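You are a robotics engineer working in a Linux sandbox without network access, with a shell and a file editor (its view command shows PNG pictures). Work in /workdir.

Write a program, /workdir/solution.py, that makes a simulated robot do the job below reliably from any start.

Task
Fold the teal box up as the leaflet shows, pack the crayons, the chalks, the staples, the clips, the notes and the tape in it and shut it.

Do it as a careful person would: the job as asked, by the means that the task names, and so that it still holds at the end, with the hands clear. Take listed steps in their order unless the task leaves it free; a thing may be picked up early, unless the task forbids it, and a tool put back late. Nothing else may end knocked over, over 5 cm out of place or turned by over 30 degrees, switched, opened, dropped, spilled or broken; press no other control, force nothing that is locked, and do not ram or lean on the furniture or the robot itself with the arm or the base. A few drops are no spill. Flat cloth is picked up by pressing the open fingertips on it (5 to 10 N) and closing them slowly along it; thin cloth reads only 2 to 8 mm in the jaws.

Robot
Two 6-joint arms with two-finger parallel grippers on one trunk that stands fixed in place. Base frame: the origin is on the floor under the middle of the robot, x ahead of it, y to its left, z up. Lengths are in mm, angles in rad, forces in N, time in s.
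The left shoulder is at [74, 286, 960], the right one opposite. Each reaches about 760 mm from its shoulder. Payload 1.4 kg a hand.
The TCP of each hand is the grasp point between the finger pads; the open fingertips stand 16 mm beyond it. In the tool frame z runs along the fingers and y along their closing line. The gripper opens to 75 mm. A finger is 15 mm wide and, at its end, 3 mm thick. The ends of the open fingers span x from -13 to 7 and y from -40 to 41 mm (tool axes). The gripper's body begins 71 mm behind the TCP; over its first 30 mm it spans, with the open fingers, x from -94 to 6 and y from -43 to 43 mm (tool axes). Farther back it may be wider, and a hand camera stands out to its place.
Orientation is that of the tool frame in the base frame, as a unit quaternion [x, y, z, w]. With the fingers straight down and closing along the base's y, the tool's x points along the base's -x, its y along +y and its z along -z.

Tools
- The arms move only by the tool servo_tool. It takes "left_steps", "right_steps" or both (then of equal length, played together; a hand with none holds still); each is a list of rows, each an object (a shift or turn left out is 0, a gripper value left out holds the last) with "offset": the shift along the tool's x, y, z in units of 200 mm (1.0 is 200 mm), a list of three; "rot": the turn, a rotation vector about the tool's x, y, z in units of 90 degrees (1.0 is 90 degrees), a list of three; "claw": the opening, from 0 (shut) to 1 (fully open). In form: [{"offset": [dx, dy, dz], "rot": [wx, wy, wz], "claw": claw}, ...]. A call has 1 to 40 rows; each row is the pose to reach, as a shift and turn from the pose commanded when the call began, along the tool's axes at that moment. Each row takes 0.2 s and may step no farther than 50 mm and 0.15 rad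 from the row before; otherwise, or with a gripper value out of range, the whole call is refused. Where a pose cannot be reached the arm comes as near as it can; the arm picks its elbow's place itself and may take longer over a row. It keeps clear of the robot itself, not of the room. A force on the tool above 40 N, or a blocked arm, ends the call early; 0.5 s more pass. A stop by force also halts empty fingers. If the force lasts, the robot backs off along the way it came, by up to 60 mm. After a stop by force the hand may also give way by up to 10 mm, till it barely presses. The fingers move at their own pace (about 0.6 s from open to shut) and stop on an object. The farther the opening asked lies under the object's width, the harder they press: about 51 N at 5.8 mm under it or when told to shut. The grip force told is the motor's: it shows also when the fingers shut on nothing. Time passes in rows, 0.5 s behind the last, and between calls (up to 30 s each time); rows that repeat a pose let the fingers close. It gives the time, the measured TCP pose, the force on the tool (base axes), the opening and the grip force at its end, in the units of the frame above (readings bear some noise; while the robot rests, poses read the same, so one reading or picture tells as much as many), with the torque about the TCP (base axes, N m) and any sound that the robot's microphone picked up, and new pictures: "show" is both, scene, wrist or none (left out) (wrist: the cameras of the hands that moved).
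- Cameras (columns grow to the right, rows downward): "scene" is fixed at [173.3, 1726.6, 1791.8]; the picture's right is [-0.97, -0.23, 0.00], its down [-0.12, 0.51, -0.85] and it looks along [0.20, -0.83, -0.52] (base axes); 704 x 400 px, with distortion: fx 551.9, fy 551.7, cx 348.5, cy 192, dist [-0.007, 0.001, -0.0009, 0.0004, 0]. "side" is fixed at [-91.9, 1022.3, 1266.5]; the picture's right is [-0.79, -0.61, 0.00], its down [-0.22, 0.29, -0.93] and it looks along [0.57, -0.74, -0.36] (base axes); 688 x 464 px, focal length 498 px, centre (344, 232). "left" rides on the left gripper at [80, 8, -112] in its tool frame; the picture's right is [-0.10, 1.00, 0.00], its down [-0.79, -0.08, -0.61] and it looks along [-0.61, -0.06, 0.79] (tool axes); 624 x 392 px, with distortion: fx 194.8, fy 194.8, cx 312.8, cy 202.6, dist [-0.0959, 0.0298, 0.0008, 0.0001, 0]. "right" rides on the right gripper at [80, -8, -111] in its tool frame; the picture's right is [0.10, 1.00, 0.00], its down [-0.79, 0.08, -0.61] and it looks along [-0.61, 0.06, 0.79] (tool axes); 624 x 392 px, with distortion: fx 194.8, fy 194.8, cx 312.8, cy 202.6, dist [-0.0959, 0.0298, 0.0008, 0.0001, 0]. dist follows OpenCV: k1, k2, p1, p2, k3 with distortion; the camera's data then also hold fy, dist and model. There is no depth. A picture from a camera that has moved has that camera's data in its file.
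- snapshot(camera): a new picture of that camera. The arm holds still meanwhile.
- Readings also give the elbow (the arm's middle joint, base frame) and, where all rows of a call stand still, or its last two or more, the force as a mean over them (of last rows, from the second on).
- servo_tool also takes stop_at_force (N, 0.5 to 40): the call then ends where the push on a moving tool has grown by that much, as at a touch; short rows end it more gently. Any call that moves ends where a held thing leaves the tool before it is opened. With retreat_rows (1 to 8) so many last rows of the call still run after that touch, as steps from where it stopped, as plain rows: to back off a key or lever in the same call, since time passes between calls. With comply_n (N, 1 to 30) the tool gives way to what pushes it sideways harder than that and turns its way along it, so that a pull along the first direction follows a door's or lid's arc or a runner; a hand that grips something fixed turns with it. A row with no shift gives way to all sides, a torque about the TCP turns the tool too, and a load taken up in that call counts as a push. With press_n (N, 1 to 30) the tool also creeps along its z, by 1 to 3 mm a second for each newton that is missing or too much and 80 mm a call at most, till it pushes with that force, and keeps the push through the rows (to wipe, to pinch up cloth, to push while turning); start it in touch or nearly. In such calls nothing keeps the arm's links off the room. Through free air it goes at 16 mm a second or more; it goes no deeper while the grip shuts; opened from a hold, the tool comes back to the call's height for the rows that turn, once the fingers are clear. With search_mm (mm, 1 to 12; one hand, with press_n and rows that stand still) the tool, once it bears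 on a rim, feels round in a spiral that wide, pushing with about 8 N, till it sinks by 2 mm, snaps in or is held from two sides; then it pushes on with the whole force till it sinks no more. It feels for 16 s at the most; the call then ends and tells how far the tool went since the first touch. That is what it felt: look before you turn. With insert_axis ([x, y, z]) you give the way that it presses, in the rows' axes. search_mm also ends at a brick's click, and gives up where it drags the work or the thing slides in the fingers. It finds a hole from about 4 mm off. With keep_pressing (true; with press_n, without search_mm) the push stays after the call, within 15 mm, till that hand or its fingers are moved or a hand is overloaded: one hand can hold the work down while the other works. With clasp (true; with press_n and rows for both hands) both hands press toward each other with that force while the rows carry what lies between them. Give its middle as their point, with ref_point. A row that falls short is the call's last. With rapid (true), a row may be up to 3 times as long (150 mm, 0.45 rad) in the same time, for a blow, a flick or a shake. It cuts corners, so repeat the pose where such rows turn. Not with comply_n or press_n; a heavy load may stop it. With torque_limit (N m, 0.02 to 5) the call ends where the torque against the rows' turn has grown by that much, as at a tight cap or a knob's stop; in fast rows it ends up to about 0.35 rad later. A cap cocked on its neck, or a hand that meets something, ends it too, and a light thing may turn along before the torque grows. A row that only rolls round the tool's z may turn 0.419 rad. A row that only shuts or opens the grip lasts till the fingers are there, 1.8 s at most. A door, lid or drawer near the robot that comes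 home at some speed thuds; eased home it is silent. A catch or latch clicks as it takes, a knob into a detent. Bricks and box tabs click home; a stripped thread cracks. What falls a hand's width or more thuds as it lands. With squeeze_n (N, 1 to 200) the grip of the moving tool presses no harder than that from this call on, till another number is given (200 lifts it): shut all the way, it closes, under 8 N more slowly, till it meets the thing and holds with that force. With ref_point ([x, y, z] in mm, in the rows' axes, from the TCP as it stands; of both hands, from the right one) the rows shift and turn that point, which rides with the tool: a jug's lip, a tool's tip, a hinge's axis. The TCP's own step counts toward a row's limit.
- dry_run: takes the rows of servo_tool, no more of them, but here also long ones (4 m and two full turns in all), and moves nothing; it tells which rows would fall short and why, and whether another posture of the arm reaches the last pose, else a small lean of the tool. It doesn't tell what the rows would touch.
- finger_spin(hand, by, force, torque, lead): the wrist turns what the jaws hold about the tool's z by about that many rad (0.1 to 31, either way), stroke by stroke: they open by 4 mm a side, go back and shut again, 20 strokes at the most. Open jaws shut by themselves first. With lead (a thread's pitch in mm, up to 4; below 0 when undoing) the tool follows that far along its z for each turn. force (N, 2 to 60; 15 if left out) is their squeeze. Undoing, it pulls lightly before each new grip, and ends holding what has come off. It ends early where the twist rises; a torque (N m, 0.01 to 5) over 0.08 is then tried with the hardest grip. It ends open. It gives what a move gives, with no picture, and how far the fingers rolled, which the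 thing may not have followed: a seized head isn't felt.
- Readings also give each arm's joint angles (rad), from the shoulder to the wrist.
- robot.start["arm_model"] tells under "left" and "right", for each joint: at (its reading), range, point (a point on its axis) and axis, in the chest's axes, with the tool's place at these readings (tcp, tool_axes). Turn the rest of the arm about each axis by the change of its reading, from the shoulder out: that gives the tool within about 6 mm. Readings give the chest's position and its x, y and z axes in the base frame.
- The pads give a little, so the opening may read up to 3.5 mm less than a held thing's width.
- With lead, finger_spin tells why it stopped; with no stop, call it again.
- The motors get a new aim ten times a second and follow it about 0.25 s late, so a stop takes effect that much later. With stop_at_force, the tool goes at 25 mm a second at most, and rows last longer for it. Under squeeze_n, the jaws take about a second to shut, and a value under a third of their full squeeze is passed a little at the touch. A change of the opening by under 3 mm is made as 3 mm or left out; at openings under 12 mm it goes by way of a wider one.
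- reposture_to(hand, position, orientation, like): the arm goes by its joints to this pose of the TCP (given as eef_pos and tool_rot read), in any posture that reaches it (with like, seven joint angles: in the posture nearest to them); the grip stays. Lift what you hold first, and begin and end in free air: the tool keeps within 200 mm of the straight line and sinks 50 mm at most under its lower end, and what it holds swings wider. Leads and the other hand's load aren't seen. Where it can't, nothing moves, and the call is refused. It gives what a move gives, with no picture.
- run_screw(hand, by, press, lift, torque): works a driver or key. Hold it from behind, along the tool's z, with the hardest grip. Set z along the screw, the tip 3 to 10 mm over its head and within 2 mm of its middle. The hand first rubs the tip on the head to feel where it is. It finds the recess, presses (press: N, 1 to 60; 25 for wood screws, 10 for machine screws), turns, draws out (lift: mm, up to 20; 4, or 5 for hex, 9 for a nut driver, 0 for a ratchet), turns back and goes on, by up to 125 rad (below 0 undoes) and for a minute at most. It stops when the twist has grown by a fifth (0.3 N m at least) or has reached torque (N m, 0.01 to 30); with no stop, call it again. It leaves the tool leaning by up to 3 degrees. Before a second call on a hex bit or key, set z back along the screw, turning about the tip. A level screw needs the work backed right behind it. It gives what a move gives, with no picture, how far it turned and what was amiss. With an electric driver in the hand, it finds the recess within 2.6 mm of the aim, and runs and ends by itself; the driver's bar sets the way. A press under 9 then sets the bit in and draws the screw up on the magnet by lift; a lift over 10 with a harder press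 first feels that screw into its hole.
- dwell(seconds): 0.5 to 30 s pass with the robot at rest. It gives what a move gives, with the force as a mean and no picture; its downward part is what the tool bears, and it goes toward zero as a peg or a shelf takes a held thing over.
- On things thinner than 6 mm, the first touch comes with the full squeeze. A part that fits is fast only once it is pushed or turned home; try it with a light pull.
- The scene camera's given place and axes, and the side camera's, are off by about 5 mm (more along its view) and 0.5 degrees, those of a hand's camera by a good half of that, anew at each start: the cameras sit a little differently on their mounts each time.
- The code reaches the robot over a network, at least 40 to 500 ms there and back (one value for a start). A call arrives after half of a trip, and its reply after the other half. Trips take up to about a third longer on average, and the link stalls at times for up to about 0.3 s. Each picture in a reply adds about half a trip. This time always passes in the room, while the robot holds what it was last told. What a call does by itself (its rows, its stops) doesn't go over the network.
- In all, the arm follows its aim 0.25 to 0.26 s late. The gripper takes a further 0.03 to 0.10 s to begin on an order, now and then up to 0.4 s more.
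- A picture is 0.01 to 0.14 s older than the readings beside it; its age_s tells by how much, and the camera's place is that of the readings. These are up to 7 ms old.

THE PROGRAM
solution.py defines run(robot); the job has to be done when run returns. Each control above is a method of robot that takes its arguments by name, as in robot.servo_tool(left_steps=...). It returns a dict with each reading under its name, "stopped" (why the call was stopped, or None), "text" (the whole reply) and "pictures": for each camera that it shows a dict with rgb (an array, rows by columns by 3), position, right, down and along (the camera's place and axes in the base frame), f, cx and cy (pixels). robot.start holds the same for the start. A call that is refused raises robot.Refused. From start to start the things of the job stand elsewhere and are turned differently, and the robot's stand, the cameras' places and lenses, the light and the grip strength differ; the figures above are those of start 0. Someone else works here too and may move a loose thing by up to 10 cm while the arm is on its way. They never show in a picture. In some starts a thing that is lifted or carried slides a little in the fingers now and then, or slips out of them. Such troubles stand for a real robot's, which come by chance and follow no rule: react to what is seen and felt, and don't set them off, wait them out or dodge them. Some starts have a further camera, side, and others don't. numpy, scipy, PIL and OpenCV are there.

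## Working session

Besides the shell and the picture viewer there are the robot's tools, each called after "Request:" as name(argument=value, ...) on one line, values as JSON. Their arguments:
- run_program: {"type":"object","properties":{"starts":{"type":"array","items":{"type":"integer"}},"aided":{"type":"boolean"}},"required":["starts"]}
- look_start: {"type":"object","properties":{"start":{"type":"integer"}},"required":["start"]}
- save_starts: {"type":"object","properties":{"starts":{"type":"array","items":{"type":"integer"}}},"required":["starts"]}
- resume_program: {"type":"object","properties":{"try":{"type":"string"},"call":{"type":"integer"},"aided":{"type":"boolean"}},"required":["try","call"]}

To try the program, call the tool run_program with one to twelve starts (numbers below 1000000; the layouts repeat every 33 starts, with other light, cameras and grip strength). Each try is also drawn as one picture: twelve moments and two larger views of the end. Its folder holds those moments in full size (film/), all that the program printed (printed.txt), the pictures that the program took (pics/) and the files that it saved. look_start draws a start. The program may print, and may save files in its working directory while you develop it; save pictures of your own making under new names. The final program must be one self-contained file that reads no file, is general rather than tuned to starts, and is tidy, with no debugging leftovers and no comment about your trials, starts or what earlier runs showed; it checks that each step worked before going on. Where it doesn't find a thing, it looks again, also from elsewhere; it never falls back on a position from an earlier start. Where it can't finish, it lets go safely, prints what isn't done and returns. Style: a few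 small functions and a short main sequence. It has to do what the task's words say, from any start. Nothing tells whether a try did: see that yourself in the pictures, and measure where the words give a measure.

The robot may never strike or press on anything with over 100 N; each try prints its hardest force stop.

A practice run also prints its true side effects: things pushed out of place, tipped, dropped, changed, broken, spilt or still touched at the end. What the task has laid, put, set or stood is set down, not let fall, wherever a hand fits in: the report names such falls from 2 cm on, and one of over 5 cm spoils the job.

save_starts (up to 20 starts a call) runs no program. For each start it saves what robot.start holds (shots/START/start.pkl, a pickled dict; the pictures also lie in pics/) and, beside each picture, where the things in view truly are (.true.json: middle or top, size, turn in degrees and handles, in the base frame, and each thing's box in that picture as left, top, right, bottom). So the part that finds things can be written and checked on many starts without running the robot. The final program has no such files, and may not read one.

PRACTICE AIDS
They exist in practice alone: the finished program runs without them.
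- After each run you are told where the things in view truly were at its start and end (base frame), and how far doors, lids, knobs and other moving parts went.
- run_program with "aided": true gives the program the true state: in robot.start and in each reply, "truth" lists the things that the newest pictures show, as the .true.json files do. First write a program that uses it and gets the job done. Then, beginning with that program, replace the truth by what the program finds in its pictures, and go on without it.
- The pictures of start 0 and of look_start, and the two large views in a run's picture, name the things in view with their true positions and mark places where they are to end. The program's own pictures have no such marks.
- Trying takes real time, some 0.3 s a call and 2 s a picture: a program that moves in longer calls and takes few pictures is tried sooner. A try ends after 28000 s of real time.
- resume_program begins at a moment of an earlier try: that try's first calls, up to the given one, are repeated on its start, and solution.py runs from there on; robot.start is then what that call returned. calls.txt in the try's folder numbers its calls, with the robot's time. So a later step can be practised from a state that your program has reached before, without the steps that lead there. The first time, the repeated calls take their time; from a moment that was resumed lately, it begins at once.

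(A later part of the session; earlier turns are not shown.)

```bash
cd /workdir; for s in 75 16 96 21 13 59 14 6 10 11 18 19; do d=runs/096_start$s; echo "== $s"; grep -E '^[0-9]+ (side|ear) ' $d/log.txt | head -4| cut -c1-200 | grep -E '^[0-9]+ side'; grep -E '^[0-9]+ (roll|tip) ' $d/log.txt | head -6 | cut -c1-200; echo rolls $(grep -c '#### .* roll_flap' $d/log.txt); done
```

```text
== 75
283 side l [-110.1  -48.1   33.3] F [-5.6  0.8  0.3] o 0.0 lfe:95 ls:92 rs:97 rbe:-45 fw:-2 lbe:-45 rfe:-44 box 402,259,741 -90 t0
331 side l [106.3 -44.   37.4] F [4.  1.3 0.8] o 0.0 rs:92 rfe:98 ls:92 lbe:-45 lfe:95 rbe:-45 box 457,234,741 119 t0
360 tip l [-107.4  -79.7   21.9] F [-2.9  1.9  5.9] o 2.2 lfe:95 ls:92 fw:70 wt:1 iw:1 lbe:-45 bw:-1 rfe:98 box 466,332,811 -14 t70
391 roll l [ 34.4 -57.6  57.1] F [-0.4 -5.8  3.1] o 54.9 wt:57 iw:11 fw:91 rfe:98 lbe:-45 ls:92 lfe:94 box 445,233,741 140 t0
393 roll l [ 36.5 -44.2  31. ] F [ 0.4 -0.4  8. ] o 55.2 wt:72 iw:39 fw:90 rfe:98 lbe:-45 ls:92 rs:92 box 445,233,741 140 t0
398 roll l [ 43.7 -41.   13.5] F [-0.7 -1.2  1.1] o 45.1 fw:54 wt:43 rfe:90 iw:17 ls:92 lbe:-45 rs:92 box 433,218,741 140 t0
403 roll l [ 44.9 -54.3   3.4] F [ 0.5 -2.1 10.3] o 29.1 fw:49 wt:55 rfe:90 iw:21 ls:92 lbe:-45 lfe:90 box 433,218,741 140 t0
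405 roll l [ 46.1 -50.2  20.7] F [ 0.5  2.7 16.2] o 6.2 wt:11 fw:75 rfe:90 iw:8 ls:92 lbe:-45 rs:92 box 433,218,741 140 t0
rolls 8
== 16
212 side l [-110.3  -40.    33.7] F [-4.6  1.5 -0.2] o 0.0 ls:94 lfe:94 rs:90 rbe:-27 lbe:-45 rfe:-27 box 396,236,741 -108 t0
260 side l [108.8 -42.9  34.5] F [ 3.7 -0.5 -0.8] o 0.0 rs:92 rfe:94 ls:94 lbe:-45 lfe:94 rbe:-27 box 404,297,741 131 t0
295 tip l [-100.6  -75.3   36.9] F [4.  1.7 7.5] o 2.0 ls:94 lfe:94 fw:70 wt:2 lbe:-45 iw:1 bw:-1 rfe:93 box 353,376,811 -168 t70
316 roll l [ 19.7 -66.7  65.2] F [-0.6 -4.2  2.9] o 54.8 iw:11 wt:48 fw:91 rbe:-27 rfe:96 rs:91 lfe:94 box 363,327,741 -172 t0
318 roll l [ 17.8 -60.7  44.6] F [-1.3 -4.6 10.9] o 54.8 wt:70 iw:23 fw:90 rfe:94 rbe:-27 rs:91 lfe:94 box 363,327,741 -172 t0
320 roll l [ 17.9 -56.9  45.5] F [-1.5 -4.6 20.7] o 44.5 wt:70 iw:23 fw:90 rfe:94 rbe:-27 rs:91 lfe:94 box 363,327,741 -172 t0
322 roll l [ 20.5 -56.7  45. ] F [ 1.2 -1.7 31.5] o 32.7 iw:24 wt:69 fw:90 rfe:94 rbe:-27 rs:91 lfe:94 box 363,327,741 -172 t0
349 roll l [ 23.6 -40.2  59.6] F [-0.5 -9.  -0.4] o 72.9 iw:10 wt:41 fw:91 rfe:94 lfe:94 rs:91 rbe:-27 box 364,310,742 -172 t0
rolls 8
== 96
227 side l [-103.3  -43.3   33.2] F [-4.7  0.3  0.2] o 0.0 ls:92 lfe:98 rs:97 lbe:-45 rbe:-45 box 364,312,741 -177 t0
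265 side l [110.4 -40.2  36.3] F [ 5.2 -1.5  0.9] o 0.0 rs:92 rfe:96 ls:92 lbe:-45 lfe:98 rbe:-45 box 435,230,741 110 t0
294 tip l [104.6 -78.9  41.1] F [1.  0.2 9.7] o 2.0 rs:90 rfe:94 fw:52 wt:2 rbe:-45 iw:1 bw:-2 lfe:97 box 398,257,800 153 t52
315 roll l [ 38.6 -67.3  61.7] F [-1.3 -7.   3.4] o 54.8 wt:45 iw:12 fw:91 rfe:94 lbe:-45 ls:92 lfe:97 box 370,201,741 158 t0
317 roll l [ 37.  -63.   45.9] F [ 1.6 -6.7 15.8] o 54.8 wt:69 iw:24 fw:90 rfe:94 lbe:-45 ls:92 lfe:97 box 370,201,741 158 t0
319 roll l [ 38.2 -58.7  46.6] F [ 1.7 -4.8 22.2] o 44.8 wt:70 iw:23 fw:90 rfe:94 lbe:-45 ls:92 lfe:97 box 370,201,741 158 t0
356 roll l [ 27.9 -40.6  58.5] F [ 0.  -9.  -0.5] o 72.8 iw:10 wt:40 bw:2 fw:91 rfe:94 rs:94 lfe:97 box 384,197,743 160 t1
358 roll l [ 28.  -47.3  55.7] F [-0.8 -4.2 17. ] o 46.4 iw:10 wt:40 fw:91 rfe:94 rs:94 lfe:97 box 382,194,741 161 t0
rolls 3
== 21
244 side l [-109.9  -47.2   32. ] F [-4.7  0.4 -0.9] o 0.0 lfe:94 ls:94 rs:97 rbe:-45 lbe:-45 box 449,171,741 -101 t0
285 side l [108.8 -48.2  35.4] F [4.6 1.4 0.7] o 0.0 rfe:99 rs:92 ls:94 lbe:-45 lfe:94 rbe:-45 box 413,170,741 126 t0
314 tip l [-100.5  -79.5   21.5] F [2.4 0.8 6.9] o 2.0 lfe:94 ls:94 fw:69 wt:1 iw:1 lbe:-45 bw:-1 rfe:97 box 376,339,811 -175 t69
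335 roll l [ 24.  -62.6  65. ] F [ 0.3 -3.3  3.5] o 54.8 iw:11 wt:57 fw:91 rfe:97 lfe:94 rs:92 rbe:-45 box 380,292,741 -175 t0
337 roll l [ 25.9 -56.6  46.4] F [ 1.1 -5.5 13.8] o 54.8 wt:68 iw:25 fw:90 rfe:97 rs:92 lfe:94 rbe:-45 box 380,292,741 -175 t0
339 roll l [ 25.7 -54.6  27.8] F [ 0.  -1.   4.8] o 44.9 iw:44 wt:78 fw:91 rfe:97 rs:92 lfe:93 rbe:-45 box 380,292,741 -175 t0
341 roll l [ 27.  -62.1   9.1] F [-2.3 -1.4  3.4] o 30.4 iw:69 fw:89 wt:82 rfe:91 rs:92 lfe:90 rbe:-45 box 380,292,741 -175 t0
343 roll l [ 27.4 -73.3   8.3] F [ 1.2 -0.6  3. ] o 8.2 fw:90 iw:110 wt:70 rfe:90 rs:92 lfe:90 rbe:-45 box 380,292,741 -175 t0
rolls 1
== 13
194 side l [-109.9  -42.8   35.2] F [-5.6  1.  -0.6] o 0.0 ls:94 lfe:94 rs:94 rbe:-36 lbe:-45 box 368,250,741 -109 t0
234 side r [110.7 -39.9  35.3] F [ 5.5 -2.   0.5] o 0.0 rs:92 rfe:96 ls:94 lbe:-45 lfe:94 rbe:-36 box 342,167,741 -78 t0
265 tip l [-104.   -71.7   31.1] F [2.8 3.8 5.4] o 2.1 ls:90 lfe:92 fw:70 wt:1 lbe:-45 iw:1 bw:-1 rfe:95 box 344,403,811 -167 t70
286 roll l [ 22.2 -69.2  64.2] F [-0.8 -6.4  3.6] o 54.6 wt:46 iw:12 fw:91 rfe:109 rbe:-36 rs:92 lfe:109 box 358,353,741 -168 t0
288 roll l [ 21.4 -63.   45. ] F [ 0.2 -5.4 10.1] o 54.8 wt:84 iw:11 fw:91 rfe:109 rbe:-36 rs:92 lfe:109 box 358,353,741 -168 t0
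290 roll l [ 21.8 -59.1  43.2] F [-1.1 -5.8 17.8] o 44.5 wt:89 iw:12 fw:91 rfe:106 rbe:-36 rs:92 lfe:106 box 358,353,741 -168 t0
292 roll l [ 23.8 -53.7  43.2] F [-0.3 -2.4 29.9] o 30.7 wt:88 iw:16 fw:91 rfe:105 rbe:-36 rs:92 lfe:105 box 358,353,741 -168 t0
294 roll l [ 22.2 -65.2  34.7] F [ 1.1  1.5 23.4] o 14.1 wt:93 iw:67 fw:89 rfe:90 rbe:-36 rs:92 lfe:90 box 358,353,741 -168 t0
rolls 2
== 59
193 side l [-109.1  -42.4   34.8] F [-5.3  0.9  0.5] o 0.0 ls:94 lfe:94 rs:94 rbe:-35 lbe:-45 rfe:-34 box 360,264,741 -109 t0
244 side l [107.6 -41.7  33.7] F [ 5.7 -2.7 -0.2] o 0.0 rs:94 rfe:94 ls:94 lbe:-45 lfe:94 rbe:-35 box 408,265,741 100 t0
273 tip l [-108.2  -80.2   19.7] F [-1.3  1.5  3.5] o 2.2 lfe:94 ls:94 fw:70 wt:1 iw:1 lbe:-45 bw:-1 rfe:93 box 418,390,811 -3 t70
307 roll l [-27.9 -44.4  72.2] F [-1.  -7.   3.7] o 54.8 iw:13 wt:34 fw:91 rs:93 rbe:-35 lfe:94 rfe:94 box 529,168,741 -120 t0
309 roll l [-25.4 -35.6  47.6] F [-0.  -4.6  7.3] o 55.1 wt:69 iw:26 fw:90 rs:93 lfe:94 rbe:-35 rfe:93 box 529,168,741 -120 t0
311 roll l [-25.5 -32.1  30.6] F [-0.4  0.   5.4] o 45.1 wt:98 fw:91 iw:30 lfe:94 rs:92 rbe:-35 rfe:93 box 529,168,741 -120 t0
313 roll l [-25.2 -37.5  10.3] F [0.1 2.3 6.5] o 30.0 iw:70 fw:88 wt:90 lfe:90 rs:92 rbe:-35 rfe:90 box 526,169,741 -120 t0
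315 roll l [-19.9 -56.5  11.8] F [0.4 4.5 1.2] o 9.2 fw:90 iw:108 wt:72 lfe:90 rs:92 rbe:-35 rfe:90 box 514,174,741 -113 t0
rolls 1
== 14
386 side l [-111.3  -43.6   32.5] F [-6.6  0.1  0.3] o 0.0 lfe:95 ls:92 rs:92 rbe:-29 lbe:-45 box 366,220,741 -140 t0
423 side r [111.3 -40.4  35.3] F [ 5.8 -0.5  0.5] o 0.0 rs:92 rfe:95 ls:92 lbe:-45 lfe:95 rbe:-29 box 439,77,741 -110 t0
454 tip l [-105.3  -77.7   24.7] F [2.1 0.9 6.9] o 2.1 lfe:94 ls:91 fw:69 wt:1 iw:1 lbe:-45 bw:-1 rfe:94 box 389,303,811 -169 t69
475 roll l [ 19.8 -63.8  62. ] F [ 0.3 -3.8  3. ] o 54.8 iw:12 wt:53 fw:91 rfe:96 rbe:-29 rs:91 lfe:94 box 395,256,741 -171 t0
477 roll l [ 19.2 -55.3  38.3] F [ 1.2 -1.5  5.6] o 55.0 wt:71 iw:28 fw:90 rfe:95 rbe:-29 rs:91 lfe:94 box 395,256,741 -171 t0
479 roll l [ 19.  -53.3  26.6] F [ 0.2 -1.2  4.9] o 45.1 iw:28 wt:88 fw:91 rfe:95 rbe:-29 rs:91 lfe:94 box 395,256,741 -171 t0
484 roll l [ 19.  -62.4   9.2] F [ 0.6 -1.5  6. ] o 29.6 iw:54 fw:90 wt:98 rfe:91 rbe:-29 rs:91 lfe:91 box 395,256,741 -171 t0
486 roll l [ 19.1 -72.6   9.5] F [-0.1 -0.1  5.4] o 8.6 iw:111 fw:90 wt:69 rfe:90 rbe:-29 rs:91 lfe:90 box 395,256,741 -171 t0
rolls 1
== 6
286 side l [-106.7  -43.9   33.1] F [-5.2  1.   0.4] o 0.0 ls:92 lfe:97 rs:97 rbe:-44 lbe:-45 rfe:-44 box 339,259,741 -119 t0
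336 side r [112.5 -38.7  34.1] F [ 5.2 -3.2  0.3] o 0.0 rs:92 rfe:95 ls:92 lbe:-45 lfe:96 rbe:-44 box 367,138,741 -76 t0
364 tip l [-106.7  -72.4   33. ] F [2.2 3.3 6.1] o 2.2 ls:87 lfe:95 fw:69 wt:2 lbe:-45 iw:1 bw:-1 rfe:94 box 375,368,811 -164 t69
385 roll l [ 19.5 -67.7  63.2] F [-0.7 -5.4  2.8] o 54.7 wt:44 iw:13 fw:91 rfe:109 rbe:-44 rs:92 lfe:109 box 390,316,741 -166 t0
387 roll l [ 18.8 -59.   39.8] F [-0.2 -3.   6.2] o 55.0 wt:83 iw:11 fw:91 rfe:109 rbe:-44 rs:92 lfe:109 box 390,316,741 -166 t0
389 roll l [ 19.2 -55.2  34.5] F [-0.8 -2.7 12.2] o 44.9 wt:89 iw:16 fw:91 rfe:102 rbe:-44 rs:92 lfe:102 box 390,316,741 -166 t0
391 roll l [ 20.9 -59.   12.6] F [ 0.6 -0.5  6.7] o 30.2 iw:49 fw:91 wt:99 rfe:93 rbe:-44 rs:92 lfe:93 box 390,316,741 -166 t0
393 roll l [ 20.9 -70.1  12.7] F [-0.3  1.8  6.4] o 8.6 iw:109 fw:90 wt:71 rfe:90 rbe:-44 rs:92 lfe:90 box 390,316,741 -166 t0
rolls 1
== 10
224 side l [-108.3  -45.    30.7] F [-6.4  0.4 -1.6] o 0.0 lfe:99 ls:92 rs:98 rbe:-45 lbe:-45 box 395,224,741 -140 t0
288 side l [109.5 -46.6  35. ] F [5.6 1.1 1.8] o 0.0 rfe:97 rs:92 ls:92 lbe:-45 lfe:99 rbe:-45 box 421,195,741 131 t0
317 tip l [-101.1  -78.9   25.7] F [3.4 2.2 7.5] o 2.1 lfe:98 ls:91 fw:70 wt:2 iw:1 lbe:-45 bw:-1 rfe:96 box 384,333,811 -166 t70
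338 roll l [ 24.2 -64.7  62.4] F [-0.7 -3.6  3.4] o 54.9 iw:11 wt:54 fw:91 rfe:110 lfe:110 rs:92 rbe:-45 box 391,285,741 -169 t0
340 roll l [ 24. -57.  38.] F [ 1.2 -2.7  6.4] o 54.9 wt:88 iw:11 fw:91 rfe:110 lfe:110 rs:92 rbe:-45 box 391,285,741 -169 t0
342 roll l [ 22.9 -55.1  38.2] F [-1.7 -3.7 13.5] o 45.5 iw:16 wt:86 fw:91 rfe:102 rs:92 lfe:109 rbe:-45 box 391,285,741 -169 t0
344 roll l [ 25.1 -63.6   7.8] F [-0.6 -1.   3.6] o 30.4 iw:58 fw:88 wt:93 rfe:90 lfe:90 rs:92 rbe:-45 box 391,285,741 -169 t0
346 roll l [ 24.9 -74.3   7.4] F [-0.8 -0.1  4.5] o 8.4 fw:90 iw:106 wt:74 rfe:90 lfe:90 rs:92 rbe:-45 box 391,285,741 -169 t0
rolls 1
== 11
252 side l [-110.8  -41.7   34.9] F [-5.   2.2 -0.6] o 0.0 ls:92 lfe:90 rs:98 rbe:-45 lbe:-28 rfe:-45 box 434,164,741 -109 t0
290 side l [103.8 -50.6  36.9] F [4.3 0.4 1.2] o 0.0 rfe:100 rs:92 ls:92 lbe:-28 lfe:90 rbe:-45 box 434,259,741 145 t0
319 tip l [103.2 -74.7  35.6] F [0.8 1.9 7.9] o 2.2 rs:91 rfe:98 fw:70 wt:2 rbe:-45 iw:1 bw:-1 lfe:89 box 408,382,811 -172 t70
340 roll l [ 20.8 -69.9  64.6] F [-0.8 -5.3  3.1] o 54.7 wt:49 iw:11 fw:91 rbe:-45 rfe:110 rs:92 lfe:109 box 419,328,741 -172 t0
342 roll l [ 23.8 -57.4  40.5] F [-1.1 -3.2  6.3] o 55.0 wt:87 iw:11 fw:91 rfe:109 rbe:-45 rs:92 lfe:108 box 419,328,741 -172 t0
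344 roll l [ 24.5 -53.7  39.9] F [-1.3 -4.3 15.8] o 44.8 wt:87 iw:14 fw:91 rfe:108 rbe:-45 rs:92 lfe:100 box 419,328,741 -172 t0
349 roll l [ 29.7 -59.1   7.6] F [-1.2 -1.8  4.4] o 30.4 iw:54 fw:90 rfe:92 wt:98 rbe:-45 rs:92 lfe:90 box 419,328,741 -172 t0
351 roll l [ 29.9 -71.2   7.5] F [2.9 0.3 3.3] o 8.6 fw:90 iw:110 rfe:90 wt:70 rbe:-45 rs:92 lfe:90 box 419,328,741 -172 t0
rolls 1
== 18
171 side l [-109.2  -43.    33.7] F [-5.3  0.6 -0.1] o 0.0 ls:92 lfe:96 rs:94 rbe:-36 lbe:-35 box 384,227,741 -115 t0
212 side l [106.4 -48.1  35.7] F [5.2 0.4 1.9] o 0.0 rfe:99 rs:92 ls:92 lbe:-35 lfe:96 rbe:-35 box 437,233,741 140 t0
241 tip l [106.2 -73.9  40. ] F [1.4 1.1 8.9] o 2.1 rs:90 rfe:98 fw:71 wt:2 rbe:-35 iw:1 bw:-1 lfe:94 box 396,344,811 168 t71
262 roll l [ 29.4 -59.6  62.9] F [-1.8 -4.4  2. ] o 54.9 iw:11 wt:58 fw:91 rfe:110 rs:92 lfe:110 lbe:-35 box 388,294,741 168 t0
264 roll l [ 31.  -51.5  37.8] F [-0.  -2.2  7.8] o 54.9 iw:11 wt:88 fw:91 rfe:110 rs:92 lfe:109 lbe:-35 box 388,294,741 169 t0
266 roll l [ 30.8 -52.2  38.3] F [-1.  -3.1 12.5] o 46.5 iw:19 wt:84 fw:91 rfe:108 rs:92 lfe:108 lbe:-35 box 388,294,741 169 t0
268 roll l [ 33.6 -60.5   8.6] F [-0.9 -0.1  4.2] o 30.1 iw:55 fw:89 wt:97 rfe:91 rs:92 lfe:91 lbe:-35 box 388,294,741 169 t0
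273 roll l [ 29.1 -69.6   7.8] F [3.8 1.6 2.6] o 8.4 fw:90 iw:110 wt:71 rfe:90 lfe:90 rs:92 ls:92 box 387,292,741 168 t0
rolls 1
== 19
174 side l [-110.5  -47.4   32.1] F [-4.9 -0.2 -0.6] o 0.0 lfe:94 ls:94 rs:93 rbe:-30 lbe:-30 box 451,201,741 -109 t0
222 side l [107.  -47.2  35. ] F [3.8 0.3 1.2] o 0.0 rfe:96 rs:92 ls:93 lbe:-30 lfe:93 rbe:-30 box 433,267,741 130 t0
251 tip l [-101.3  -75.8   37.8] F [2.6 1.1 8. ] o 2.1 ls:91 lfe:92 fw:49 wt:2 lbe:-30 iw:1 bw:-1 rfe:95 box 379,357,797 -165 t49
267 tip l [-102.4  -75.5   34.1] F [2.7 1.7 8. ] o 2.1 ls:91 lfe:92 fw:70 wt:1 lbe:-30 iw:1 bw:-1 rfe:95 box 367,376,811 -168 t70
288 roll l [ 19.1 -67.7  65.6] F [-0.5 -4.7  3.9] o 54.7 iw:11 wt:45 fw:91 rbe:-30 rfe:109 rs:92 lfe:109 box 382,325,741 -171 t0
290 roll l [ 19.5 -57.8  37.2] F [-0.5 -1.9  4.2] o 55.0 wt:88 iw:11 fw:91 rfe:108 rbe:-30 rs:92 lfe:108 box 382,325,741 -171 t0
292 roll l [ 19.3 -55.1  37.3] F [-1.8 -4.6 12.5] o 45.0 wt:89 iw:13 fw:90 rfe:107 rbe:-30 rs:92 lfe:106 box 382,325,741 -171 t0
294 roll l [ 22.1 -60.4  12.6] F [ 0.4 -1.5  7. ] o 30.1 iw:50 fw:91 wt:98 rfe:93 rbe:-30 rs:92 lfe:93 box 382,325,741 -171 t0
rolls 1
```

```bash
cd /workdir; for s in 75 16; do d=runs/096_start$s; echo "== $s"; sed -n '/#### .* lock_wall/,$p' $d/log.txt | grep -v -E 'evidence|arrange|^== ' | sed -E 's/\[ +/[/g; s/ +/ /g; s/(l|r)be:-?[0-9]+ ?//g' | awk '/ see[lr] /{last=$0; next} {if(last!=""){print last; last=""}; print}' | cut -c1-200 | head -75; done
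```

```text
== 75
#### 368 lock_wall
#### 368 roll_flap
378 seel ok 0.92/0.02 d[-1.4 -0.7 -0.7] fw:35 rs:92 rfe:98 ls:92 lfe:95 | rs:92 rfe:98 fw:34 wt:1 iw:1 lfe:94 box 453,233,742 135 t0
 left choose hold [-45. 55. 3.] cost 40 17
388 seel ok 0.82/0.01 d[6. -0.2 2.4] fw:34 rs:92 rfe:99 ls:93 lfe:92 | iw:1 wt:1 ls:92 fw:34 rfe:98 box 455,236,741 135 t0
391 roll l [34.4 -57.6 57.1] F [-0.4 -5.8 3.1] o 54.9 wt:57 iw:11 fw:91 rfe:98 ls:92 lfe:94 box 445,233,741 140 t0
393 roll l [36.5 -44.2 31. ] F [0.4 -0.4 8. ] o 55.2 wt:72 iw:39 fw:90 rfe:98 ls:92 rs:92 box 445,233,741 140 t0
 ! 394 ['stopped in row 3 (left hand): the held thing left the tool; the commanded pose is now the measured one']
398 roll l [43.7 -41. 13.5] F [-0.7 -1.2 1.1] o 45.1 fw:54 wt:43 rfe:90 iw:17 ls:92 rs:92 box 433,218,741 140 t0
 ! 399 ['stopped in row 6 (left hand): the held thing left the tool; the commanded pose is now the measured one']
403 roll l [44.9 -54.3 3.4] F [0.5 -2.1 10.3] o 29.1 fw:49 wt:55 rfe:90 iw:21 ls:92 lfe:90 box 433,218,741 140 t0
405 roll l [46.1 -50.2 20.7] F [0.5 2.7 16.2] o 6.2 wt:11 fw:75 rfe:90 iw:8 ls:92 rs:92 box 433,218,741 140 t0
417 seer ok 0.87/0.01 d[0.1 -3.6 2.6] fw:45 wt:19 iw:24 rs:91 rfe:93 ls:93 lfe:91 | iw:13 rs:92 ls:92 wt:28 fw:48 rfe:90 lfe:90 box 433,218,741 140 t0
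#### 417 roll_flap
 left choose hold [-45. 55. 3.] cost 16 14
426 seel ok 0.88/0.00 d[-1.3 1.4 2.4] fw:49 wt:18 iw:23 rs:92 rfe:91 ls:92 lfe:91 | iw:13 wt:28 ls:92 fw:48 rfe:90 lfe:90 box 434,220,741 140 t0
429 roll l [32.1 -31.3 57.8] F [3.7 -4.8 -1. ] o 72.8 iw:13 wt:28 fw:91 rfe:90 ls:92 rs:92 box 423,216,742 145 t1
431 roll l [35.8 -60.7 33.7] F [-0.9 -7.2 6.1] o 46.8 iw:58 wt:44 fw:53 rfe:90 ls:92 lfe:90 box 423,216,741 146 t0
433 roll l [36.1 -70. 21.9] F [-1.4 -5.2 5.9] o 45.4 iw:69 wt:57 fw:41 rfe:95 ls:92 lfe:95 box 423,216,741 146 t0
435 roll l [35.5 -69.8 20.8] F [1.5 -3.6 17.3] o 43.1 iw:87 wt:38 fw:47 rfe:114 ls:92 lfe:114 box 423,216,741 146 t0
437 roll l [34.8 -71.5 21.4] F [4.4 1.8 11.5] o 43.1 iw:87 wt:38 fw:46 rfe:110 ls:92 lfe:109 box 423,216,741 146 t0
449 seer ok 0.80/0.01 d[-1. 0.2 0.3] fw:38 wt:30 iw:65 rs:94 rfe:96 ls:93 lfe:94 | iw:49 ls:92 rs:92 wt:38 lfe:95 rfe:98 fw:46 box 423,216,741 146 t0
#### 449 roll_flap
460 seel ok 0.76/0.01 d[-2.1 4.9 -2.5] fw:40 wt:31 iw:66 rs:92 rfe:98 ls:91 lfe:94 | ls:91 lfe:95 iw:49 fw:46 wt:38 box 423,248,742 160 t0
 left choose hold [-45. 55. 3.] cost 20 7
470 seel ok 0.85/0.01 d[2.1 -4.1 1.8] fw:44 wt:28 iw:62 rs:91 rfe:98 ls:93 lfe:94 | iw:49 wt:38 fw:46 ls:91 rfe:98 box 424,250,741 160 t0
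473 roll l [32.1 -35. 56.7] F [1.8 -7.9 -2. ] o 72.5 iw:49 wt:38 fw:91 rfe:98 ls:91 rs:92 box 415,243,742 165 t0
475 roll l [39.6 -41.2 28.4] F [-2.2 -2.4 1.4] o 44.2 iw:63 wt:57 fw:85 rfe:98 ls:91 rs:92 box 412,239,741 168 t0
477 roll l [45.2 -46. 17.7] F [-2.2 -0.5 2. ] o 44.0 iw:79 fw:78 wt:48 rfe:90 ls:91 rs:92 box 412,240,741 167 t0
 ! 478 ['stopped in row 3 (left hand): the held thing left the tool; the commanded pose is now the measured one']
482 roll l [44.4 -49.5 9.5] F [0.1 1.5 9.2] o 34.7 iw:126 fw:83 wt:4 rfe:89 ls:91 rs:92 box 408,241,741 162 t0
484 roll l [40.7 -55.5 8.3] F [4.2 4.6 5.5] o 33.6 fw:84 iw:129 rfe:90 wt:3 ls:91 rs:92 box 410,245,741 160 t0
496 seer ok 0.66/0.01 d[3. -1.1 -1.7] fw:20 wt:50 iw:65 rs:90 rfe:96 ls:92 lfe:92 | rs:92 rfe:90 iw:73 wt:20 fw:52 lfe:89 box 411,245,741 160 t0
#### 496 roll_flap
507 seel ok 0.81/0.02 d[0.5 3.4 -0.5] fw:20 wt:50 iw:65 rs:89 rfe:95 ls:91 lfe:91 | rs:90 rfe:90 iw:73 wt:20 fw:52 box 443,218,741 145 t0
 left choose hold [-45. 55. 3.] cost 12 12
517 seel ok 0.59/0.01 d[-10.6 -23.3 2.6] fw:20 wt:43 iw:58 rs:88 rfe:96 ls:94 lfe:91 | iw:73 wt:20 fw:52 ls:90 rfe:90 box 443,220,741 145 t0
520 roll l [34.3 -43.7 53.1] F [3.1 -10.6 -1.4] o 72.8 iw:73 wt:20 fw:91 bw:1 rfe:91 ls:90 rs:90 box 427,209,743 154 t1
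522 roll l [38.5 -52.6 25.5] F [-1.2 -4.6 1.7] o 44.0 iw:85 wt:38 fw:90 rfe:91 ls:90 lfe:91 box 425,208,741 155 t0
524 roll l [43.2 -55.6 11.3] F [-1.1 -3.2 -0.2] o 44.0 iw:92 fw:82 wt:38 rfe:90 ls:90 rs:90 box 425,208,741 155 t0
 ! 525 ['stopped in row 6 (left hand): the held thing left the tool; the commanded pose is now the measured one']
529 roll l [45.2 -63.4 3.6] F [-2.3 -1.6 7.8] o 29.4 fw:88 iw:112 wt:47 rfe:90 ls:90 lfe:90 box 425,208,741 155 t0
531 roll l [36.3 -74.6 4.9] F [-0.1 -1. 1.3] o 8.7 fw:91 iw:120 wt:59 rfe:90 ls:90 lfe:90 box 430,209,742 151 t0
 ! 533 ['stopped in row 11 (left hand): the held thing left the tool; the commanded pose is now the measured one']
541 rocked l [31.8 -63.5 2.9] F [-4.1 -2.2 14.8] o 8.7 fw:90 iw:119 wt:61 rfe:90 rs:90 lfe:90 ls:91 box 424,195,741 145 t0
548 seel ok 0.92/0.01 d[-0.6 -1.6 2.2] fw:50 wt:40 iw:63 rs:89 rfe:92 ls:93 lfe:90 | rs:90 rfe:89 iw:73 wt:29 fw:52 box 431,186,742 144 t0
#### 548 roll_flap
 left choose hold [-45. 55. 3.] cost 12 12
558 seel ok 0.89/0.00 d[0.3 -0.6 3.6] fw:52 wt:39 iw:63 rs:90 rfe:92 ls:92 lfe:90 | iw:73 wt:29 fw:52 ls:91 rfe:89 lfe:89 box 433,189,741 145 t0
561 roll l [32.2 -33.2 56.1] F [0.5 -8.9 -0.8] o 72.8 iw:73 wt:29 fw:91 rfe:90 ls:91 rs:90 box 423,184,742 150 t1
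563 roll l [39.4 -43.6 21. ] F [0.7 -1.9 -1. ] o 43.7 iw:94 fw:69 wt:28 rfe:89 ls:91 rs:90 box 419,181,742 152 t0
565 roll l [38.8 -46.2 15.6] F [-3.1 -1. 3. ] o 43.1 iw:98 fw:73 wt:26 rfe:96 ls:91 rs:92 box 419,181,741 152 t0
567 roll l [39.9 -46.3 11. ] F [-1.9 0.3 12.4] o 38.9 fw:78 iw:120 wt:4 rfe:96 ls:91 rs:92 box 419,181,741 152 t0
569 roll l [34.7 -53. 11. ] F [0.6 3.7 5.6] o 37.2 fw:80 iw:122 wt:2 rfe:96 ls:91 rs:92 box 423,183,741 149 t0
581 seer ok 0.79/0.01 d[1.9 -1.1 -1.4] fw:59 wt:19 iw:65 rs:92 rfe:96 ls:89 lfe:90 | rs:92 rfe:96 iw:73 wt:18 fw:52 lfe:90 box 424,184,741 149 t0
#### 581 roll_flap
 left choose hold [-45. 55. 3.] cost 12 12
590 seel ok 0.95/0.00 d[-0.6 3.8 2.4] fw:55 wt:20 iw:67 rs:91 rfe:97 ls:90 lfe:90 | iw:73 wt:18 fw:52 ls:91 rfe:96 lfe:90 box 426,186,741 149 t0
593 roll l [31.6 -33.9 56.6] F [1. -7.8 -1. ] o 72.5 iw:73 wt:20 fw:91 rfe:96 ls:91 rs:92 box 418,182,741 153 t0
595 roll l [40.1 -42.8 22.6] F [-1.9 -2.7 -0.1] o 44.2 iw:86 fw:68 wt:36 rfe:96 ls:91 rs:92 box 414,179,741 155 t0
597 roll l [40.4 -48. 14.8] F [-3.6 -1.7 1.2] o 42.8 fw:70 iw:98 wt:26 rfe:94 ls:90 rs:92 box 414,179,741 155 t0
599 roll l [40.3 -49.7 9.6] F [0. 1.7 11.1] o 39.8 fw:73 iw:114 wt:9 rfe:95 ls:91 rs:92 box 414,180,741 155 t0
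601 roll l [37.1 -53.8 10.3] F [0.8 4. 6.4] o 39.5 fw:74 iw:114 wt:8 rfe:95 ls:91 rs:92 box 416,180,741 153 t0
610 seer ok 0.84/0.01 d[-0.3 0.3 0.6] fw:59 wt:19 iw:65 rs:93 rfe:96 ls:89 lfe:90 | rs:92 rfe:95 iw:73 wt:17 fw:52 box 417,181,741 153 t0
#### 610 roll_flap
621 seel ok 0.91/0.02 d[-0.6 1.6 0.3] fw:57 wt:19 iw:65 rs:92 rfe:96 ls:90 lfe:89 | ls:88 lfe:89 iw:73 wt:17 fw:52 box 440,217,742 139 t0
 left choose hold [-45. 55. 3.] cost 19 14
631 seel ok 0.92/0.00 d[3.4 2.2 3.6] fw:55 wt:20 iw:66 rs:92 rfe:97 ls:87 lfe:89 | iw:73 wt:17 fw:52 ls:88 rfe:95 lfe:89 box 442,219,741 139 t0
634 roll l [29.1 -32.7 59. ] F [0.1 -9. -1.5] o 72.0 iw:73 wt:20 fw:91 bw:1 rfe:95 ls:88 rs:92 box 433,216,743 143 t1
636 roll l [36.1 -40.3 22.1] F [-0.4 -2. 2.5] o 44.2 iw:88 fw:78 wt:38 rfe:95 ls:88 rs:92 box 430,215,741 145 t0
638 roll l [40.1 -44.4 8.6] F [-2.7 -2.7 1.2] o 44.2 fw:72 iw:89 wt:35 rfe:95 ls:90 rs:92 box 430,215,741 145 t0
640 roll l [39. -44.9 4.4] F [-2.9 0.3 10.3] o 35.8 fw:80 iw:124 rfe:95 ls:91 rs:92 box 430,215,741 144 t0
642 roll l [38.1 -49.4 5. ] F [0.1 3.5 3. ] o 35.8 fw:80 iw:125 rfe:94 ls:91 rs:92 box 432,216,741 143 t0
657 seer ok 0.75/0.01 d[0.4 1.6 -0.2] fw:29 wt:41 iw:66 rs:91 rfe:95 ls:89 lfe:89 | iw:73 wt:16 rs:92 ls:91 fw:52 rfe:94 lfe:90 box 432,217,741 143 t0
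#### 657 roll_flap
== 16
#### 303 lock_wall
#### 303 roll_flap
 left choose hold [45. 55. 3.] cost 19 8
313 seel ok 0.81/0.02 d[6.1 -4.9 2. ] fw:36 rs:89 rfe:91 ls:93 lfe:95 | iw:1 rs:91 wt:1 fw:34 rfe:93 box 361,330,741 -171 t0
316 roll l [19.7 -66.7 65.2] F [-0.6 -4.2 2.9] o 54.8 iw:11 wt:48 fw:91 rfe:96 rs:91 lfe:94 box 363,327,741 -172 t0
318 roll l [17.8 -60.7 44.6] F [-1.3 -4.6 10.9] o 54.8 wt:70 iw:23 fw:90 rfe:94 rs:91 lfe:94 box 363,327,741 -172 t0
320 roll l [17.9 -56.9 45.5] F [-1.5 -4.6 20.7] o 44.5 wt:70 iw:23 fw:90 rfe:94 rs:91 lfe:94 box 363,327,741 -172 t0
322 roll l [20.5 -56.7 45. ] F [1.2 -1.7 31.5] o 32.7 iw:24 wt:69 fw:90 rfe:94 rs:91 lfe:94 box 363,327,741 -172 t0
 ! 323 ['stopped in row 2 (left hand): the force on the tool passed its limit at 40 N (the readings are from after the stop); the commanded pose is now the mea']
#### 323 recover
336 seel ok 0.94/0.02 d[-1.7 -1.4 5.1] fw:53 wt:10 iw:45 rs:90 rfe:91 ls:93 lfe:94 | iw:10 wt:41 lfe:94 fw:51 ls:94 rfe:94 rs:91 box 364,312,741 -172 t0
#### 336 roll_flap
 left choose hold [0. 55. 3.] cost 16 7
346 seel ok 0.85/0.01 d[7.5 -5.1 5.1] fw:53 wt:9 iw:45 rs:90 rfe:92 ls:96 lfe:95 | iw:10 wt:41 fw:51 rfe:94 rs:91 ls:94 box 364,313,741 -172 t0
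349 roll l [23.6 -40.2 59.6] F [-0.5 -9. -0.4] o 72.9 iw:10 wt:41 fw:91 rfe:94 lfe:94 rs:91 box 364,310,742 -172 t0
351 roll l [22.9 -61.2 41.9] F [-1.5 -6.2 9.3] o 48.6 iw:41 wt:54 fw:68 rfe:94 lfe:94 rs:91 box 365,308,741 -172 t0
353 roll l [22.7 -71.4 31. ] F [-2.2 -5.1 9.1] o 46.0 iw:71 wt:52 fw:56 rfe:105 lfe:94 rs:91 box 365,308,741 -172 t0
355 roll l [22.7 -70.1 29.5] F [2. -4. 19.5] o 43.6 iw:92 wt:31 fw:62 rfe:113 lfe:94 rs:92 box 365,308,741 -172 t0
357 roll l [23.4 -73.6 29.6] F [1.3 0.5 18.7] o 43.6 iw:92 wt:31 fw:61 rfe:102 lfe:94 rs:92 box 365,308,741 -172 t0
366 seer ok 0.84/0.01 d[0.2 -0.2 0.3] fw:52 wt:29 iw:65 rs:90 rfe:94 ls:95 lfe:95 | rs:91 rfe:94 iw:52 wt:40 fw:52 box 365,309,741 -172 t0
#### 366 roll_flap
 left choose hold [0. 55. 3.] cost 16 7
375 seel ok 0.96/0.02 d[-1.2 -11.6 5.4] fw:50 wt:28 iw:64 rs:90 rfe:94 ls:94 lfe:96 | iw:52 wt:40 fw:52 rfe:94 ls:94 rs:91 box 365,309,741 -172 t0
378 roll l [21.7 -44.1 58.4] F [-0.9 -10.1 -1.4] o 72.2 iw:52 wt:40 bw:1 fw:91 rfe:94 lfe:94 rs:91 ls:94 box 365,306,743 -171 t1
380 roll l [21.2 -55.6 31.4] F [-1.9 -3.5 1.8] o 43.8 wt:51 iw:62 fw:91 rfe:94 lfe:94 rs:91 box 365,306,741 -171 t0
382 roll l [20.9 -58.9 22.3] F [-1.2 -1.2 0.3] o 43.9 iw:69 wt:55 fw:82 rfe:94 lfe:93 rs:91 box 365,306,741 -171 t0
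 ! 383 ['stopped in row 3 (left hand): the held thing left the tool; the commanded pose is now the measured one']
 ! 386 ['stopped in row 4 (left hand): the held thing left the tool; the commanded pose is now the measured one']
390 roll l [21.2 -64. 8.3] F [0.6 -2.4 2.7] o 28.7 iw:111 fw:88 wt:40 rfe:91 lfe:92 rs:91 ls:92 box 365,305,741 -172 t0
392 roll l [22.6 -73.9 5.6] F [1.9 -0.2 0.4] o 8.2 fw:91 iw:121 wt:58 rfe:90 lfe:90 rs:91 ls:91 box 365,305,741 -172 t0
399 rocked l [26.2 -72.5 3.9] F [-2. -2.1 11.3] o 8.8 fw:90 iw:119 wt:61 rfe:90 lfe:90 rs:91 ls:91 box 363,305,741 -171 t0
406 seel ok 0.88/0.01 d[0.5 -7.9 -0.4] fw:48 wt:59 iw:45 rs:88 rfe:96 ls:94 lfe:96 | wt:36 iw:68 rfe:89 fw:52 rs:91 lfe:89 ls:91 box 379,304,741 -173 t0
#### 406 roll_flap
 left choose hold [-0. 55. 3.] cost 12 7
419 seel ok 0.87/0.02 d[7.7 -11.9 4.2] fw:48 wt:61 iw:46 rs:87 rfe:93 ls:92 lfe:93 | iw:68 wt:36 fw:52 rfe:89 rs:91 ls:91 box 380,306,741 -173 t0
422 roll l [22.3 -47.5 56.8] F [0.6 -10.9 -1.5] o 72.3 iw:68 wt:36 bw:1 fw:91 rfe:90 lfe:90 rs:91 box 379,304,743 -173 t1
424 roll l [21.1 -59. 30.3] F [-0.5 -4.8 1.5] o 44.0 iw:77 wt:40 fw:90 rfe:92 lfe:92 rs:91 box 380,304,741 -173 t0
426 roll l [20.6 -62. 20.3] F [-1. -2.7 0.9] o 44.0 iw:80 fw:81 wt:40 rfe:92 lfe:92 rs:91 box 380,304,741 -173 t0
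428 roll l [21.5 -67. 8.6] F [-0.1 -3.6 -0.4] o 31.5 fw:88 iw:126 wt:19 rfe:90 lfe:90 rs:91 box 380,304,741 -173 t0
430 roll l [21.7 -77.3 5.1] F [0.7 -0.7 0.2] o 8.4 fw:91 iw:122 wt:57 rfe:90 lfe:90 rs:91 box 380,304,741 -173 t0
437 rocked l [23.3 -76.1 5.2] F [-1.1 -2. 11.5] o 8.7 fw:91 iw:119 wt:60 rfe:90 lfe:90 rs:91 ls:92 box 381,303,741 -174 t0
444 seel ok 0.90/0.01 d[-3.2 0.4 4.7] fw:46 wt:59 iw:44 rs:92 rfe:90 ls:93 lfe:91 | iw:70 wt:28 ls:92 rs:91 fw:52 lfe:90 rfe:89 box 395,301,741 -176 t0
#### 444 roll_flap
 left choose hold [0. 55. 3.] cost 12 7
454 seel ok 0.82/0.02 d[9.6 -14.5 3.9] fw:46 wt:59 iw:44 rs:87 rfe:89 ls:92 lfe:90 | iw:70 wt:28 fw:52 rfe:89 rs:91 box 395,303,741 -176 t0
457 roll l [20.7 -49.4 56.6] F [-1.2 -11. -0.3] o 72.7 iw:70 wt:28 fw:91 rfe:90 lfe:90 rs:91 box 395,301,743 -176 t1
459 roll l [19.8 -62.7 29.3] F [-2. -5.9 2. ] o 44.2 iw:86 wt:35 fw:84 rfe:93 lfe:93 rs:91 box 396,300,741 -176 t0
461 roll l [19.7 -64.5 18.1] F [-1.5 -2.7 0.7] o 44.1 iw:82 fw:81 wt:32 rfe:93 lfe:93 rs:91 box 396,300,741 -176 t0
463 roll l [19.4 -72.3 11.8] F [0.8 -2.9 7.6] o 38.1 fw:80 iw:119 wt:8 rfe:91 lfe:93 rs:91 box 396,300,741 -176 t0
465 roll l [19. -74.8 12.4] F [1.5 1. 6.1] o 38.1 fw:80 iw:119 wt:7 rfe:89 lfe:89 rs:91 box 396,300,741 -176 t0
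477 seer ok 0.79/0.01 d[2.7 -1.4 -0.9] fw:15 wt:50 iw:66 rs:89 rfe:89 ls:93 lfe:91 | rs:91 rfe:89 iw:70 wt:22 fw:52 box 396,300,741 -176 t0
#### 477 roll_flap
 left choose hold [0. 55. 3.] cost 12 7
486 seel BAD 0.56/0.03 d[0. -0. 0.] fw:16 wt:44 iw:60 rs:93 rfe:90 ls:93 lfe:91 | iw:70 wt:22 fw:52 rfe:89 rs:91 box 397,302,741 -176 t0
489 roll l [23.5 -39.1 59.6] F [-2.1 -7.9 -1.3] o 72.5 iw:70 wt:28 fw:91 rfe:90 rs:91 lfe:90 box 397,302,742 -176 t0
491 roll l [22.3 -52.4 28. ] F [-1.6 -2.2 0.7] o 44.1 iw:84 fw:71 wt:34 rfe:91 lfe:90 rs:91 box 397,300,741 -176 t0
493 roll l [21.9 -58.3 17.3] F [-2.4 -1.7 -1.2] o 44.0 fw:70 iw:81 wt:31 rfe:91 lfe:90 rs:91 box 397,300,741 -176 t0
495 roll l [21.7 -66.6 11.3] F [-0.4 -3. 6.7] o 40.0 fw:68 iw:104 wt:18 rfe:90 lfe:90 rs:91 box 397,300,741 -176 t0
497 roll l [21.4 -69.8 11.7] F [3.5 1.4 5.4] o 40.0 fw:66 iw:104 wt:18 rfe:88 lfe:90 rs:91 box 398,300,741 -176 t0
512 seer ok 0.86/0.02 d[-0.3 0. -0.2] fw:14 wt:50 iw:65 rs:89 rfe:89 ls:93 lfe:92 | rs:91 rfe:88 iw:70 wt:20 fw:52 box 397,300,741 -176 t0
#### 512 roll_flap
 left choose hold [45. 55. 3.] cost 12 7
521 seel BAD 0.54/0.04 d[-0. 0. -0.] fw:17 wt:42 iw:59 rs:88 rfe:90 ls:93 lfe:91 | iw:70 wt:20 fw:52 rs:91 rfe:88 lfe:90 box 398,300,741 -176 t0
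524 roll l [22.5 -39.5 58.9] F [-2.1 -8. -1.5] o 72.5 iw:70 wt:28 fw:91 rfe:90 rs:91 lfe:90 box 398,300,742 -176 t1
526 roll l [20.7 -55.4 29. ] F [-2. -2.8 1. ] o 44.0 iw:84 fw:71 wt:33 rfe:90 rs:91 lfe:90 box 398,300,741 -176 t0
528 roll l [21.5 -60.1 16.4] F [-1.6 -1.8 -0.5] o 43.9 fw:70 iw:70 wt:28 rfe:90 rs:91 lfe:90 box 398,300,741 -176 t0
530 roll l [21.3 -70. 10.3] F [1.3 -3. 5.6] o 39.7 fw:67 iw:93 wt:20 rfe:90 rs:91 lfe:90 box 398,300,741 -176 t0
532 roll l [22.2 -75.3 8.7] F [2.5 -0.2 3. ] o 39.7 fw:61 iw:94 wt:23 rfe:90 rs:91 lfe:90 box 398,300,741 -176 t0
547 seer ok 0.82/0.01 d[2.7 -2.3 -0.8] fw:14 wt:51 iw:66 rs:90 rfe:88 ls:93 lfe:92 | rs:91 rfe:90 iw:70 wt:23 fw:52 box 397,300,741 -176 t0
#### 547 roll_flap
 left choose hold [45. 55. 3.] cost 12 7
556 seel BAD 0.54/0.04 d[0. 0. 0.] fw:17 wt:46 iw:61 rs:88 rfe:89 ls:93 lfe:92 | iw:70 wt:23 fw:52 rs:91 rfe:90 lfe:90 box 398,301,741 -176 t0
559 roll l [21.6 -39.8 58.1] F [-1.5 -7.3 -1.5] o 72.2 iw:70 wt:28 fw:91 rfe:91 rs:91 lfe:90 box 398,300,742 -177 t0
561 roll l [21.4 -54.6 27.3] F [-2.6 -3.6 1. ] o 43.8 iw:84 fw:70 wt:33 rfe:91 rs:91 lfe:91 box 399,299,741 -177 t0
563 roll l [21.5 -59.6 16.7] F [-1.6 -1.9 -0.5] o 43.6 fw:70 iw:70 wt:28 rfe:91 rs:91 lfe:91 box 399,299,741 -177 t0
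```

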